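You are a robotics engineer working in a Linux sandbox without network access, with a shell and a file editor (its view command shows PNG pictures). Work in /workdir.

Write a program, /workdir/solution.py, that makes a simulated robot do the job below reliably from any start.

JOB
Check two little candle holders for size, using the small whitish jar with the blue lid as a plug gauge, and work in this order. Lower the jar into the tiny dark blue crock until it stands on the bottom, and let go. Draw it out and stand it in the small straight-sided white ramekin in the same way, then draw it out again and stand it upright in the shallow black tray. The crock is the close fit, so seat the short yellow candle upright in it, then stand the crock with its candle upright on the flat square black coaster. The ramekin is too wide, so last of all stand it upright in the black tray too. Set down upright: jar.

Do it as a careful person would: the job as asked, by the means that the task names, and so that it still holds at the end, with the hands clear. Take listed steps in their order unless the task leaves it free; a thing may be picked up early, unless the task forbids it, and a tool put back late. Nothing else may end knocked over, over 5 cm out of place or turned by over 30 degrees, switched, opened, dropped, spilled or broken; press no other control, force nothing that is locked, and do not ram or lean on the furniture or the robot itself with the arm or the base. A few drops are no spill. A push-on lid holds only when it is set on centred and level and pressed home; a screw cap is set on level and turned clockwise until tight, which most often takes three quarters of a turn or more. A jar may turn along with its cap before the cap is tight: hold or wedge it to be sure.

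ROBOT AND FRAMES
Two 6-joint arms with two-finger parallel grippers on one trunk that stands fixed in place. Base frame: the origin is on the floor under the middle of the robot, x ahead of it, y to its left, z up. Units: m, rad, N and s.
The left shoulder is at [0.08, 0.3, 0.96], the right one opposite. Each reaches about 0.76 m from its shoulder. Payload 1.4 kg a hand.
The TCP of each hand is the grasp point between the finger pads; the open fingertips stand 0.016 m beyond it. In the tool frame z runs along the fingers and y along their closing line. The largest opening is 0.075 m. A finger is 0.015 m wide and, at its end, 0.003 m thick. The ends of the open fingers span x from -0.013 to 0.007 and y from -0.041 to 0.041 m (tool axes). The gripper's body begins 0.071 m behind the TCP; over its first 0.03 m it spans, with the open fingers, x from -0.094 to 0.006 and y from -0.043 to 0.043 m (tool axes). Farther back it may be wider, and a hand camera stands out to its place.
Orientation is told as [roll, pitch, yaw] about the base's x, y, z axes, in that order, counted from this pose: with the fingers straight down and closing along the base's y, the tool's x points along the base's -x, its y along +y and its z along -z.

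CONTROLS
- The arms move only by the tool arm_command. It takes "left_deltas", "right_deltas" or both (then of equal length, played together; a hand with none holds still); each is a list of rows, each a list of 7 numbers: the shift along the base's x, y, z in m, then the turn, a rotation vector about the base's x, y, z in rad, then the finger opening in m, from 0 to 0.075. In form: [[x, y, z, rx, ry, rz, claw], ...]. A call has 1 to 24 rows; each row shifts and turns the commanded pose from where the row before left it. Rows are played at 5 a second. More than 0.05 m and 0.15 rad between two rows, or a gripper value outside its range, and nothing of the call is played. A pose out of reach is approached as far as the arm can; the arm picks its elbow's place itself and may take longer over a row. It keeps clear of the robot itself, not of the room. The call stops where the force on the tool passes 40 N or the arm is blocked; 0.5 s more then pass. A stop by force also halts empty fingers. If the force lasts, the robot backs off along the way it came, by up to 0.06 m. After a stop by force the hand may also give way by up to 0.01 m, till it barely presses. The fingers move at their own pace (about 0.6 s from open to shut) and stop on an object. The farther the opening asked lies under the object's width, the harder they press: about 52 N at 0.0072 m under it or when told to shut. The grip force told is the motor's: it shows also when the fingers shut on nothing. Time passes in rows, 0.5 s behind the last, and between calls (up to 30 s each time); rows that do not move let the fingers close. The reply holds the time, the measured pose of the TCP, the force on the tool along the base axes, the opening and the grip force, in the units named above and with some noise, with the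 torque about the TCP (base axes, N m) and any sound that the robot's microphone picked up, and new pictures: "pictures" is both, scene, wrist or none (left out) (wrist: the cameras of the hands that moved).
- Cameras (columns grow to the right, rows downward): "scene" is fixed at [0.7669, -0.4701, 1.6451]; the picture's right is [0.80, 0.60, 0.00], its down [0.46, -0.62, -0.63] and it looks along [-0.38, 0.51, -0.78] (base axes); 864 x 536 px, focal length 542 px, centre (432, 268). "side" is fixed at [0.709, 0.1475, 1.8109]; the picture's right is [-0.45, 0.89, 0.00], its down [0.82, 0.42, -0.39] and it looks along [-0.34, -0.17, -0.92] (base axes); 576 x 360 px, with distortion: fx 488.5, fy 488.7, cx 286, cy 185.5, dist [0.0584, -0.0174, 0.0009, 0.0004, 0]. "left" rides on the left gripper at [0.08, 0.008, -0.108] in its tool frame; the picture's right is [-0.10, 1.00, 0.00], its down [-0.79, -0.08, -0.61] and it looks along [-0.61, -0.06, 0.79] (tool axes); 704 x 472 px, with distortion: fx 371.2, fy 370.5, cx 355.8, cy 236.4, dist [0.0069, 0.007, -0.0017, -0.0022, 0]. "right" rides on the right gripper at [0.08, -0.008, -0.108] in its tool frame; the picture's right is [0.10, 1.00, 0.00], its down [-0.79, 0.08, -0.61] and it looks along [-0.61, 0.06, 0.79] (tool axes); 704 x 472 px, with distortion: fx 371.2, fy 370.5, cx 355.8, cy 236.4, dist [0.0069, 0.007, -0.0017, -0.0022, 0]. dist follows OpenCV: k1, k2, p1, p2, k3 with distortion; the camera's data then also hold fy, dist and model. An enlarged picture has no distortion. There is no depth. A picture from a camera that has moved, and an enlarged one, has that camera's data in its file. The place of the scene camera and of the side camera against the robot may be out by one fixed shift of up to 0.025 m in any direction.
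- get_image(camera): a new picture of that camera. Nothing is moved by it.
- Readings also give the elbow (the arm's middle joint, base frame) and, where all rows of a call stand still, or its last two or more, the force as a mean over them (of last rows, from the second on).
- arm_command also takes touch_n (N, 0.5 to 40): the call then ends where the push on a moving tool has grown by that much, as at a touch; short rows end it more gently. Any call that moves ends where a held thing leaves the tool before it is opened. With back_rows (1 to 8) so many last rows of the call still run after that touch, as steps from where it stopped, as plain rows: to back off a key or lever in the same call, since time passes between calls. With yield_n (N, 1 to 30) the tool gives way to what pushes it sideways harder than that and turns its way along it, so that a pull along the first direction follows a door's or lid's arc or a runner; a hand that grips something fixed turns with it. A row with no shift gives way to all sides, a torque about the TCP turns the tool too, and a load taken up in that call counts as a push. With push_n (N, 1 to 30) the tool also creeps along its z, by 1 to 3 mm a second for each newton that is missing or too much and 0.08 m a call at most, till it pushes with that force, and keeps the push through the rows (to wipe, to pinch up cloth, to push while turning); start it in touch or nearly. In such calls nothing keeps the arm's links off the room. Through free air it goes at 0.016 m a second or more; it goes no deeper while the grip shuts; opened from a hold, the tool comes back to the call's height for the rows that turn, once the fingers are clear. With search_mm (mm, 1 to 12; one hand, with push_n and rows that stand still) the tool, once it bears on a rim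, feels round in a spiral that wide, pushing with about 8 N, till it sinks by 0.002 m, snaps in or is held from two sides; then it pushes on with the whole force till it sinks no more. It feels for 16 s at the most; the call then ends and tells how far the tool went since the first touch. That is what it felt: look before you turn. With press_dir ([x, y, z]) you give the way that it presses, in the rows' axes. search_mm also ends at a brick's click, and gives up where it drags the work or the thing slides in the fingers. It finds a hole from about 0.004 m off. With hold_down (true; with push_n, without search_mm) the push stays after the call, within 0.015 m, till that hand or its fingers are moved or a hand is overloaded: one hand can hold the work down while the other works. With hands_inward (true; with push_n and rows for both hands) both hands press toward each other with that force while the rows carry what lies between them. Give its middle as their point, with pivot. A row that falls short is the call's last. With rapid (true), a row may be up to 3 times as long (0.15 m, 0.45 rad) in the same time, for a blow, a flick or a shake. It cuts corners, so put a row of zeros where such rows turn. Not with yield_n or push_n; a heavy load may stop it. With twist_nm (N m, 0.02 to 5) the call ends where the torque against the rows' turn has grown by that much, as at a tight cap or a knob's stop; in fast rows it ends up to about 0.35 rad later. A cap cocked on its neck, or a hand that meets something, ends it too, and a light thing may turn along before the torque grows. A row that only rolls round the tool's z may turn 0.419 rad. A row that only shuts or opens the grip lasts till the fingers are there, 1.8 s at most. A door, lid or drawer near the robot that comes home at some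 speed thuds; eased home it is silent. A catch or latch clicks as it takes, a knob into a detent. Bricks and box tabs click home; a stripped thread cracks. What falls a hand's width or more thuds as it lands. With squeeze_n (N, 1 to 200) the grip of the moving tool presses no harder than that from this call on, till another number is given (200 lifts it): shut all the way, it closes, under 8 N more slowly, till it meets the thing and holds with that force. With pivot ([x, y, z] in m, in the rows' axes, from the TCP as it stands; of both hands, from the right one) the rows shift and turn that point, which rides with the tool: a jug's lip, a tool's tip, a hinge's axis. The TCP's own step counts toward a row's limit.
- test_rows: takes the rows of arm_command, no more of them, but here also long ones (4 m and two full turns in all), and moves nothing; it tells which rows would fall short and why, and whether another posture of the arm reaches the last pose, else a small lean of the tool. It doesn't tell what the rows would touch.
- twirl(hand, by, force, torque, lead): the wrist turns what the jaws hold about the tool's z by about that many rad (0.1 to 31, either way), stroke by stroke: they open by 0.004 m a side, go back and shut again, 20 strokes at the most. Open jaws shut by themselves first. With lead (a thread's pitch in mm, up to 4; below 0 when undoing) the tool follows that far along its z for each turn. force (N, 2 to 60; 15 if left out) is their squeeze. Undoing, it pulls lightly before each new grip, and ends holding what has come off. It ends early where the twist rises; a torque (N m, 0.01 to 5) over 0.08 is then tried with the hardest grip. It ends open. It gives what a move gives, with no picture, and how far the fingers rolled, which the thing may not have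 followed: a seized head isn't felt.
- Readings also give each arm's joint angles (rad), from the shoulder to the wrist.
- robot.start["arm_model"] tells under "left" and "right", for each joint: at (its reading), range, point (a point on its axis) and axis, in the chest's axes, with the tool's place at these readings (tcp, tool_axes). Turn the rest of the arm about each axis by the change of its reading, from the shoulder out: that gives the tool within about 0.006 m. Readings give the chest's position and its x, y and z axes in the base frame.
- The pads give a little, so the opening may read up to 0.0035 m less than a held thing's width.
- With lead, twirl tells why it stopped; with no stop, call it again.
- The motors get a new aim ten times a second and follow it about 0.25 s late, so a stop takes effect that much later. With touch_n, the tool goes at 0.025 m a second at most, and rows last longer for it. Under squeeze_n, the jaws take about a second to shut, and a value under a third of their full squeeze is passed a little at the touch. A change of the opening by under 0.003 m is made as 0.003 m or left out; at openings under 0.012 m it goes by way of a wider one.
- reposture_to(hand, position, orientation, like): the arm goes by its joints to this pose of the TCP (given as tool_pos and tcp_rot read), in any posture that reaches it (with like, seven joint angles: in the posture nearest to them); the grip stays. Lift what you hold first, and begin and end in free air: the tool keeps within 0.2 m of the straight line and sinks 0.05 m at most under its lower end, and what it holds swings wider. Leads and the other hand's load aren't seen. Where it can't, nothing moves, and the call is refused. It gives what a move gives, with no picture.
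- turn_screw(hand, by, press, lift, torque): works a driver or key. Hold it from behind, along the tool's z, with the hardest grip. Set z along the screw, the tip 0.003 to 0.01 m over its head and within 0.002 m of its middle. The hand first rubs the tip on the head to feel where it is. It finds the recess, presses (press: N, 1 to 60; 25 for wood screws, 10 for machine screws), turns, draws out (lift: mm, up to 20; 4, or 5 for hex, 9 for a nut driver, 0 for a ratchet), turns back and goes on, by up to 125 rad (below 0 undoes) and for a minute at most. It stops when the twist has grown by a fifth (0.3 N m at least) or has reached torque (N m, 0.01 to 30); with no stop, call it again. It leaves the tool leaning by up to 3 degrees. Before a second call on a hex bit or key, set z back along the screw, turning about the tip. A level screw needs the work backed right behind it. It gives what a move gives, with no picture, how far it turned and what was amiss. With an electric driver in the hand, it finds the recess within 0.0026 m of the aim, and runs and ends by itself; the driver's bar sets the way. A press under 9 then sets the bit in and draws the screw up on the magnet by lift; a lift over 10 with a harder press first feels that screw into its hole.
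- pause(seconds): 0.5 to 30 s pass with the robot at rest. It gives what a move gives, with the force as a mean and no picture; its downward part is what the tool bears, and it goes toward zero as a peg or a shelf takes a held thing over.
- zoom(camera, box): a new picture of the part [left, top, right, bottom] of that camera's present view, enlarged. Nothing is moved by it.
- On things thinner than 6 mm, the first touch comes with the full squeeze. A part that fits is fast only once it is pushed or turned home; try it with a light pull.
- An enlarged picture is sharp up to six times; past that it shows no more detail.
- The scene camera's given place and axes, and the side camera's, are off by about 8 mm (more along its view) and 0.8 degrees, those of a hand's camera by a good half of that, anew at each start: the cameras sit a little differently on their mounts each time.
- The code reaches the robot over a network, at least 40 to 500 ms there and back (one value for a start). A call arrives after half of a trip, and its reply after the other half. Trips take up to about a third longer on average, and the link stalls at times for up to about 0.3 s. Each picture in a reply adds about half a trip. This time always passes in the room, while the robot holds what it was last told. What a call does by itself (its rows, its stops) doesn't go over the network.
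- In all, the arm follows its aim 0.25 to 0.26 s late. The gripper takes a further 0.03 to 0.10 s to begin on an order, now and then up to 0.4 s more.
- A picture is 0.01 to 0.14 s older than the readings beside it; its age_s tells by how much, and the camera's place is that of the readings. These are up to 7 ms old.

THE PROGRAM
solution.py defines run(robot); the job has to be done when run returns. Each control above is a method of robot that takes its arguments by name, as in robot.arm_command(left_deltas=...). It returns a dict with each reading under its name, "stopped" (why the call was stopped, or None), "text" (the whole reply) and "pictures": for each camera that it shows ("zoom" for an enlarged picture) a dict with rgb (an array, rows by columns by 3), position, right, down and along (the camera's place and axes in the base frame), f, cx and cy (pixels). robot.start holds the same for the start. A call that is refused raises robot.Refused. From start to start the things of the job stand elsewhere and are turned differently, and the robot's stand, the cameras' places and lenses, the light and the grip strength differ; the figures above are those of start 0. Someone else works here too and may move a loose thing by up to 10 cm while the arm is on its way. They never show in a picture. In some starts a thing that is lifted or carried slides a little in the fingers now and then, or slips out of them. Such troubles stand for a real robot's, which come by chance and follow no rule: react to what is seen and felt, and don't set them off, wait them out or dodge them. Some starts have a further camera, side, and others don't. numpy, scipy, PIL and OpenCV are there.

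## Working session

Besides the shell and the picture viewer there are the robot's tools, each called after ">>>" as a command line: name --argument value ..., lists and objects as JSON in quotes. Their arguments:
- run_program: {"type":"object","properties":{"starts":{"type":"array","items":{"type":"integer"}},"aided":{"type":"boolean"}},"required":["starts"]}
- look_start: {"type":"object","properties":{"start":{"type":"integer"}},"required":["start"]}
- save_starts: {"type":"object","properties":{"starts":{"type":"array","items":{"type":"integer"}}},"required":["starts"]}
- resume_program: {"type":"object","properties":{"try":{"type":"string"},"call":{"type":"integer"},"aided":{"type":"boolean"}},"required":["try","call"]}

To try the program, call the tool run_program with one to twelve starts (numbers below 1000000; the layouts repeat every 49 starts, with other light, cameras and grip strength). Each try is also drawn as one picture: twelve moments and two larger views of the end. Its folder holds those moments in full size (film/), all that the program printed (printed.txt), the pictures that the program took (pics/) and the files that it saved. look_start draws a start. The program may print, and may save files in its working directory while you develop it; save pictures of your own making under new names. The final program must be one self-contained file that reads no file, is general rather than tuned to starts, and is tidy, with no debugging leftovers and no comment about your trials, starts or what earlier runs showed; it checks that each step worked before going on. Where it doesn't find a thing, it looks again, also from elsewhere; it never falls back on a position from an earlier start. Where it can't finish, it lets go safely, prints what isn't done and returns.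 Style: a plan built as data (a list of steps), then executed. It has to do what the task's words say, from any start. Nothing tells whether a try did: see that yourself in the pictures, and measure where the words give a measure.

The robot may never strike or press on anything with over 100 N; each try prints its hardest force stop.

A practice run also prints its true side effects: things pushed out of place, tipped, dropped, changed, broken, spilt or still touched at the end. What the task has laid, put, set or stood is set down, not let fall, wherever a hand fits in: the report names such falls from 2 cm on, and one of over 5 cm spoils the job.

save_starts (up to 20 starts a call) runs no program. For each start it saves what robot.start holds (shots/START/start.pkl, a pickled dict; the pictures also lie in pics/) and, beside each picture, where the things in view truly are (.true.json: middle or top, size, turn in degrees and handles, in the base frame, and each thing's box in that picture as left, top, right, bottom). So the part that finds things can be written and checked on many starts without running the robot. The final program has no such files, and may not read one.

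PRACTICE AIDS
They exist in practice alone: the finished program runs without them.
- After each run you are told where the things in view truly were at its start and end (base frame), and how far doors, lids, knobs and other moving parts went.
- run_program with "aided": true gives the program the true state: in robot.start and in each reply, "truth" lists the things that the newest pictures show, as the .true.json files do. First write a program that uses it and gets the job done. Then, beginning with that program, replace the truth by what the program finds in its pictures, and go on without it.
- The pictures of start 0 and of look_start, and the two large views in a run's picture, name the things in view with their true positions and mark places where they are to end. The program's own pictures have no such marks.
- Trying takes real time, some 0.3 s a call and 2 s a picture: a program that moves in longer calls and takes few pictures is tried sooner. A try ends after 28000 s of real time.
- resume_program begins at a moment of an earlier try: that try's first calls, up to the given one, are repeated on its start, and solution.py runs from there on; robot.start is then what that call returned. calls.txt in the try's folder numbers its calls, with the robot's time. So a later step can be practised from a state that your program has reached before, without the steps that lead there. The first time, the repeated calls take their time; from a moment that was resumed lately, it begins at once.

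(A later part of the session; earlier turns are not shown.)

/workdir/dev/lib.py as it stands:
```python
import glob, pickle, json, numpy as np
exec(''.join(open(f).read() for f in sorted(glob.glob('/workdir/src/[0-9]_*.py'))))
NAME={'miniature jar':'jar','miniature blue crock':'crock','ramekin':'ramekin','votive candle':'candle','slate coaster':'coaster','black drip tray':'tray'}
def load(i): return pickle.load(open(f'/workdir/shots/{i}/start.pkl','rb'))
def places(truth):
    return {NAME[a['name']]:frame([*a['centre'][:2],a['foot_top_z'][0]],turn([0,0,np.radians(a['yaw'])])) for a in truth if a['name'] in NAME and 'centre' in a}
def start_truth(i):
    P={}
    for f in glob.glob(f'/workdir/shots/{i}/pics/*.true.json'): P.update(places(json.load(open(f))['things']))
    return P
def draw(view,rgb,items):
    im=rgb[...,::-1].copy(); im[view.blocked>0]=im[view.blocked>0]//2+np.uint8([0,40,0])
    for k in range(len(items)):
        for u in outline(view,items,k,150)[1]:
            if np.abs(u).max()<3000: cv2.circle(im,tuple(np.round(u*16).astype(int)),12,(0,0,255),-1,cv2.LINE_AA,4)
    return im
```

View /workdir/runs/007_start1/film.png

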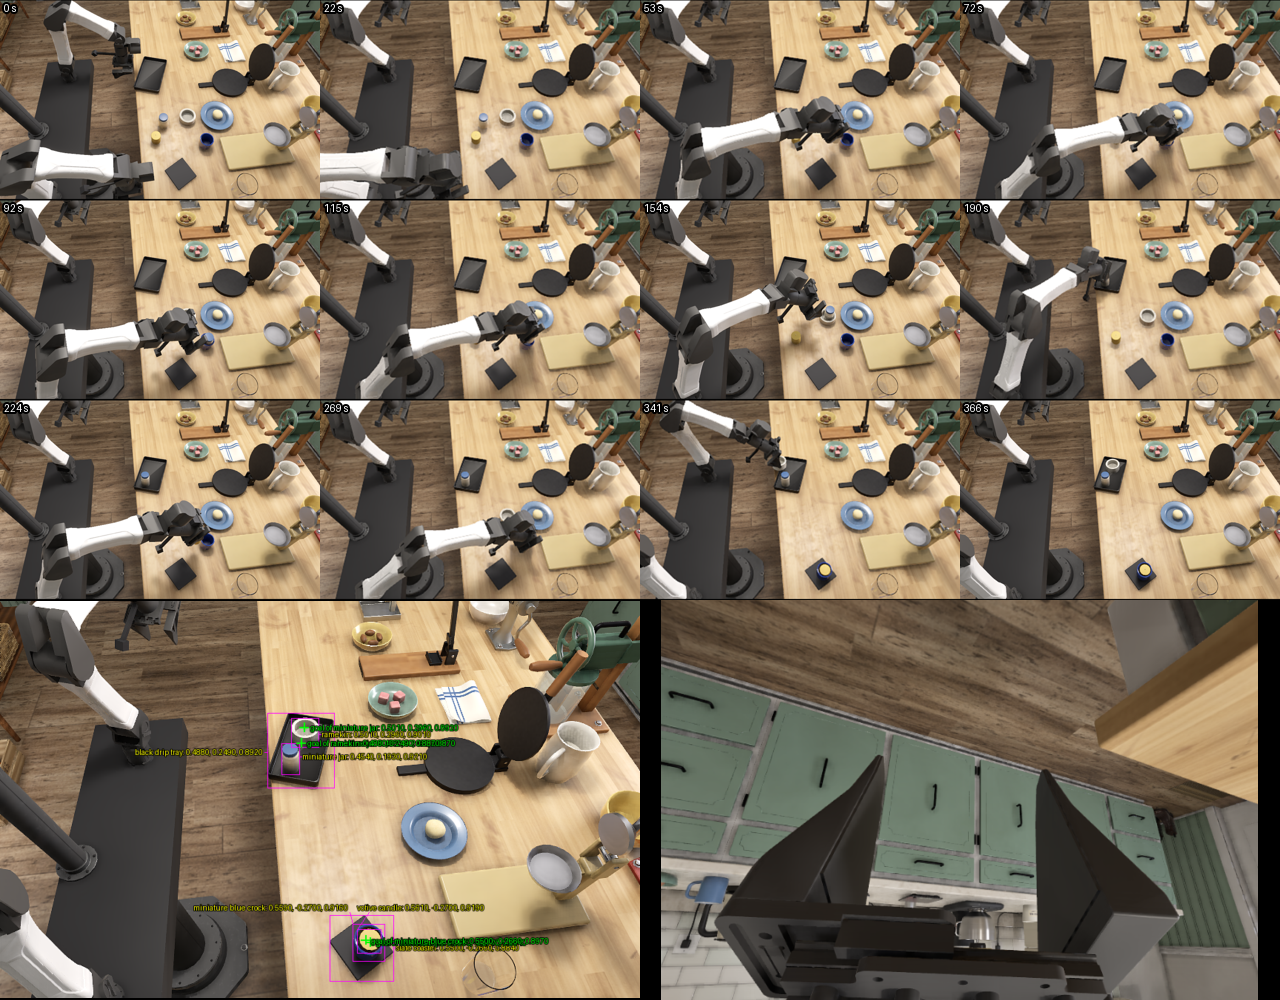

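```bash
cd /workdir; cat runs/008_start6/printed.txt | cut -c1-600 | head -30; grep '^  c' runs/007_start6/dbg.txt | tail -12; cd dev; python -c "
from lib import *
s=load(0); print(s['arm_model']['left']['range']); print([k for k in s])"; df -h /workdir | tail -1; du -sh ../runs
```

```text
time_s: 123.8
left_tool_pos: [0.1428, 0.5314, 1.0544]
left_tcp_rot: [0.006, -0.497, 1.22]
left_ft_force: [0.3, -0.2, 0.0]
left_mean force: [0.19, 0.05, -0.16]
left_moment: [-0.03, 0.03, -0.04]
left_opening: 0.075
left_grip_force: 0.0
left_joint angles: [-1.225, -0.347, 0.0, 1.841, 1.15, 1.573, -0.003]
left_elbow: [0.0359, 0.234, 1.2079]
right_tool_pos: [0.5571, 0.063, 0.9546]
right_tcp_rot: [0.024, -0.976, 0.681]
right_ft_force: [-0.7, 0.5, -0.5]
right_mean force: [-0.31, -0.36, 0.0]
right_moment: [-0.01, -0.03, 0.01]
right_opening: 0.0745
right_grip_force: 0.0
right_joint angles: [0.611, 0.709, 0.0, 1.241, 0.22, 1.489, -0.038]
right_elbow: [0.2171, -0.19, 1.16]
right hand out of reach, approached as far as the arm can: row 1 (row 1: the arm can't take that pose from this posture; short by 0.0 m and 0.052 rad)
right joints allow a turn about the tool's z of: [2.094, -1.92]
chest position: [-0.0002, -0.0001, 0.96]
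chest axes: [[1.0, 0.0, 0.0], [0.0, 1.0, 0.0], [0.0, 0.0, 1.0]]
every row is in reach
time_s: 125.5
left_tool_pos: [0.1428, 0.5314, 1.0545]
left_tcp_rot: [0.006, -0.497, 1.22]
left_ft_force: [0.1, 0.1, -0.8]
left_mean force: [0.28, -0.33, -0.15]
left_moment: [-0.02, 0.05, -0.01]
  c75 t110 r n2 d[10.8 10.1 -3.4] got[11.9 11.3 -1.5] F[-8 -7 -3] o39.4 g32 
  c76 t111 r n1 d[5.7 4.5 -3.5] got[6.4 4.7 -2.1] F[-10 -8 -6] o39.4 g32 
  c77 t112 r n1 d[-0.7 -0.2 -1.5] got[-0.6 -0.4 0.1] F[-6 -5 -3] o39.4 g31 
  c79 t113 r n1 d[-0.8 -0.1 -10.9] got[-1.5 0.8 -8.5] F[2 1 1] o39.4 g32 
  c80 t114 r n1 d[1.2 -0.8 -9.9] got[0.8 -0.6 -8.4] F[0 -0 1] o39.4 g32 
  c82 t116 r n1 d[0.3 -0.9 -4.9] got[-0.1 0.0 -9.3] F[-4 -3 0] o39.4 g31 
  c83 t117 r n1 d[1.4 -1.5 -0.5] got[1.0 -0.9 -3.9] F[0 1 1] o39.4 g32 
  c84 t118 r n1 d[0.4 -0.6 3.4] got[1.0 0.2 0.3] F[4 2 -0] o39.4 g31 
  c85 t119 r n1 d[-0.6 -0.8 3.1] got[0.1 -0.3 0.0] F[4 3 -1] o39.4 g31 
  c86 t120 r n1 d[-0.7 -0.5 3.1] got[-0.7 -1.2 -1.0] F[1 2 -2] o39.4 g32 
  c88 t121 r n2 d[0.5 -0.3 -5.1] got[-0.2 -0.5 -3.7] F[6 6 1] o39.4 g31 
  c89 t124 r n4 d[0.0 0.0 0.0] got[-1.3 0.8 -2.0] F[0 0 0] o74.5 g0 
[[-2.58309, 3.01942], [-1.53589, 2.05949], [0.0, 0.0], [0.03491, 3.05433], [-1.53589, 1.53589], [0.03491, 3.10669], [-2.05949, 2.05949]]
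['stopped', 'text', 'time_s', 'left_tool_pos', 'left_tcp_rot', 'left_ft_force', 'left_moment', 'left_opening', 'left_grip_force', 'left_joint angles', 'left_elbow', 'right_tool_pos', 'right_tcp_rot', 'right_ft_force', 'right_moment', 'right_opening', 'right_grip_force', 'right_joint angles', 'right_elbow', 'chest position', 'chest axes', 'pictures', 'arm_model']
/dev/vda        252G  2.6G   79G   4% /
786M	../runs
```

```bash
cd /workdir; sed -n 1,75p runs/007_start1/dbg.txt | grep '^  c' | cut -c1-120
```

```text
  c1 t11 l n17 d[-162.1 231.5 171.5] got[0.0 0.0 0.0] F[-2 -3 -5] o74.9 g0 
  c2 t15 r n17 d[-161.7 -232.1 172.1] got[0.0 0.0 0.0] F[0 1 -1] o74.9 g0 
  c5 t22 r n24 d[219.4 221.4 -37.9] got[218.2 217.1 -34.8] F[-4 -0 -1] o74.9 g0 
  c6 t25 r n10 d[8.8 181.8 11.3] got[10.2 180.6 11.3] F[-4 -4 -3] o74.9 g0 
  c9 t32 r n20 d[85.8 53.2 -34.2] got[87.6 57.3 -28.7] F[1 2 3] o74.9 g0 
  c12 t36 r n4 d[24.4 9.9 -27.4] got[19.8 7.2 -34.1] F[-1 -0 -0] o74.9 g0 
  c13 t37 r n1 d[10.0 4.7 0.8] got[10.3 4.6 0.3] F[-5 -1 -1] o74.9 g0 
  c15 t39 r n2 d[13.2 7.6 -9.0] got[13.1 7.9 -8.2] F[-6 -3 -0] o74.9 g0 
  c16 t40 r n1 d[6.4 3.1 -4.9] got[6.5 2.7 -4.5] F[-8 -2 -1] o74.9 g0 
  c18 t44 r n6 d[0.0 0.0 0.0] got[1.6 1.8 1.6] F[-4 -2 0] o38.3 g30 
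  c19 t46 r n1 d[-0.0 -0.0 10.0] got[-2.3 -0.9 0.6] F[-3 -1 -2] o38.3 g31 
  c20 t47 r n2 d[2.3 0.8 17.4] got[1.0 -0.7 6.8] F[-2 -0 -4] o38.3 g31 
  c21 t48 r n1 d[1.3 1.5 10.6] got[1.9 1.4 10.1] F[-1 -0 -3] o38.3 g31 
  c22 t53 r n20 d[106.0 -124.3 61.8] got[105.1 -121.3 72.8] F[-6 -0 -3] o38.3 g30 
  c25 t56 r n3 d[28.2 2.4 -17.6] got[30.0 2.4 -16.9] F[-12 -2 -6] o38.3 g31 
  c26 t58 r n1 d[5.4 0.5 -5.0] got[5.5 0.4 -4.4] F[-14 -2 -7] o38.3 g31 
  c28 t60 r n2 d[15.5 2.9 -5.8] got[14.5 3.3 -4.7] F[2 0 -0] o38.3 g30 
  c29 t61 r n1 d[9.0 1.3 -2.8] got[8.9 1.3 -3.0] F[-8 -1 -3] o38.3 g31 
  c31 t63 r n1 d[-0.3 0.1 -8.6] got[0.0 0.2 -8.6] F[2 1 -0] o38.3 g31 
  c32 t65 r n1 d[-0.1 -0.1 -8.0] got[0.5 0.3 -19.1] F[11 3 2] o38.3 g30 
  c33 t66 r n1 d[-0.6 -0.4 11.0] got[0.3 -0.9 8.6] F[12 2 1] o38.3 g30 
  c34 t67 r n1 d[-0.9 0.5 2.4] got[-0.2 0.4 -0.5] F[-6 -1 -5] o38.3 g30 
  c35 t68 r n1 d[-0.7 0.1 2.9] got[-0.1 0.0 2.6] F[6 3 -1] o38.3 g31 
  c37 t70 r n1 d[-0.4 0.2 -6.5] got[-1.1 -0.6 -3.3] F[10 2 1] o38.3 g30 
  c38 t72 r n1 d[0.8 0.9 -10.1] got[-0.2 1.1 -8.2] F[14 4 2] o38.3 g30 
  c39 t73 r n1 d[1.0 -0.2 -1.9] got[0.4 -1.6 2.9] F[-10 -2 -5] o38.3 g31 
  c40 t74 r n1 d[0.6 1.4 -4.8] got[0.6 1.2 1.0] F[-3 0 -2] o38.3 g30 
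  c41 t75 r n1 d[-0.0 0.2 -5.8] got[0.4 0.4 -1.8] F[-7 -1 -2] o38.3 g30 
  c42 t76 r n1 d[-0.2 -0.1 -11.0] got[-1.4 1.1 -11.2] F[7 0 2] o38.3 g30 
  c43 t78 r n1 d[1.1 -1.3 -7.9] got[1.2 -1.0 -4.9] F[1 0 1] o38.3 g31 
  c44 t79 r n1 d[-0.1 -0.3 -3.0] got[0.1 -0.6 -3.7] F[3 0 1] o38.3 g30 
  c46 t81 r n3 d[0.5 0.3 -9.7] got[1.5 -0.7 -9.0] F[-8 -1 -1] o38.3 g30 
  c47 t83 r n4 d[0.0 0.0 0.0] got[1.1 1.2 1.7] F[-1 0 2] o74.9 g0 
  c48 t85 r n7 d[-55.6 -10.6 42.9] got[-51.2 -10.5 35.6] F[7 3 2] o74.9 g0 
  c50 t91 r n20 d[-13.2 0.2 7.0] got[-14.2 -0.8 7.1] F[5 1 1] o74.9 g0 
  c53 t95 r n4 d[27.7 5.5 -25.1] got[21.8 5.4 -18.2] F[-6 -0 0] o74.9 g0 
  c54 t96 r n2 d[12.0 1.3 -12.3] got[13.9 3.5 -9.0] F[-7 -1 -1] o74.9 g0 
  c55 t97 r n1 d[-1.9 -2.2 -3.3] got[0.5 -0.4 -0.3] F[-7 -2 -0] o74.9 g0 
  c56 t98 r n1 d[-2.4 -1.8 -3.0] got[-1.4 -1.3 -3.7] F[2 0 1] o74.9 g0 
  c58 t100 r n2 d[19.6 0.9 -11.2] got[16.7 0.2 -13.1] F[-13 -2 -2] o74.9 g0 
  c59 t102 r n1 d[10.3 1.0 -2.1] got[10.4 0.0 -1.9] F[-10 -2 -1] o74.9 g0 
  c61 t104 r n1 d[1.2 1.9 -0.3] got[2.7 1.3 0.9] F[-7 -2 -2] o74.9 g0 
  c62 t107 r n6 d[0.0 0.0 0.0] got[0.0 0.2 -0.1] F[-4 -1 0] o38.6 g31 
  c63 t108 r n2 d[-0.1 -0.0 14.3] got[-3.6 -0.7 1.7] F[-6 -2 -2] o38.6 g31 
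  c64 t109 r n2 d[3.4 0.6 20.6] got[2.1 0.2 12.0] F[-4 -1 -3] o38.6 g31 
  c65 t111 r n1 d[1.3 0.4 8.6] got[0.4 0.1 1.0] F[3 1 1] o38.6 g31 
  c66 t112 r n1 d[0.9 0.3 7.6] got[1.3 0.8 5.3] F[3 1 -2] o38.6 g31 
  c67 t113 r n2 d[-0.4 -0.4 16.6] got[0.8 0.1 15.5] F[0 -0 -4] o38.6 g32 
  c68 t114 r n1 d[-1.4 -0.6 9.1] got[-0.2 0.3 9.7] F[-0 -0 -4] o38.6 g32 
  c69 t115 r n2 d[-0.9 -0.6 13.8] got[-0.4 -0.7 13.6] F[3 1 -3] o38.6 g31 
  c70 t116 r n1 d[-1.1 -0.3 8.1] got[-2.2 0.3 14.0] F[-8 -2 -5] o38.6 g32 
  c71 t118 r n1 d[1.1 -0.6 -5.9] got[0.7 -1.0 0.3] F[2 1 -0] o38.6 g31 
  c72 t119 r n1 d[0.4 0.4 -6.2] got[0.3 -0.3 -0.6] F[-3 -0 -2] o38.6 g32 
```

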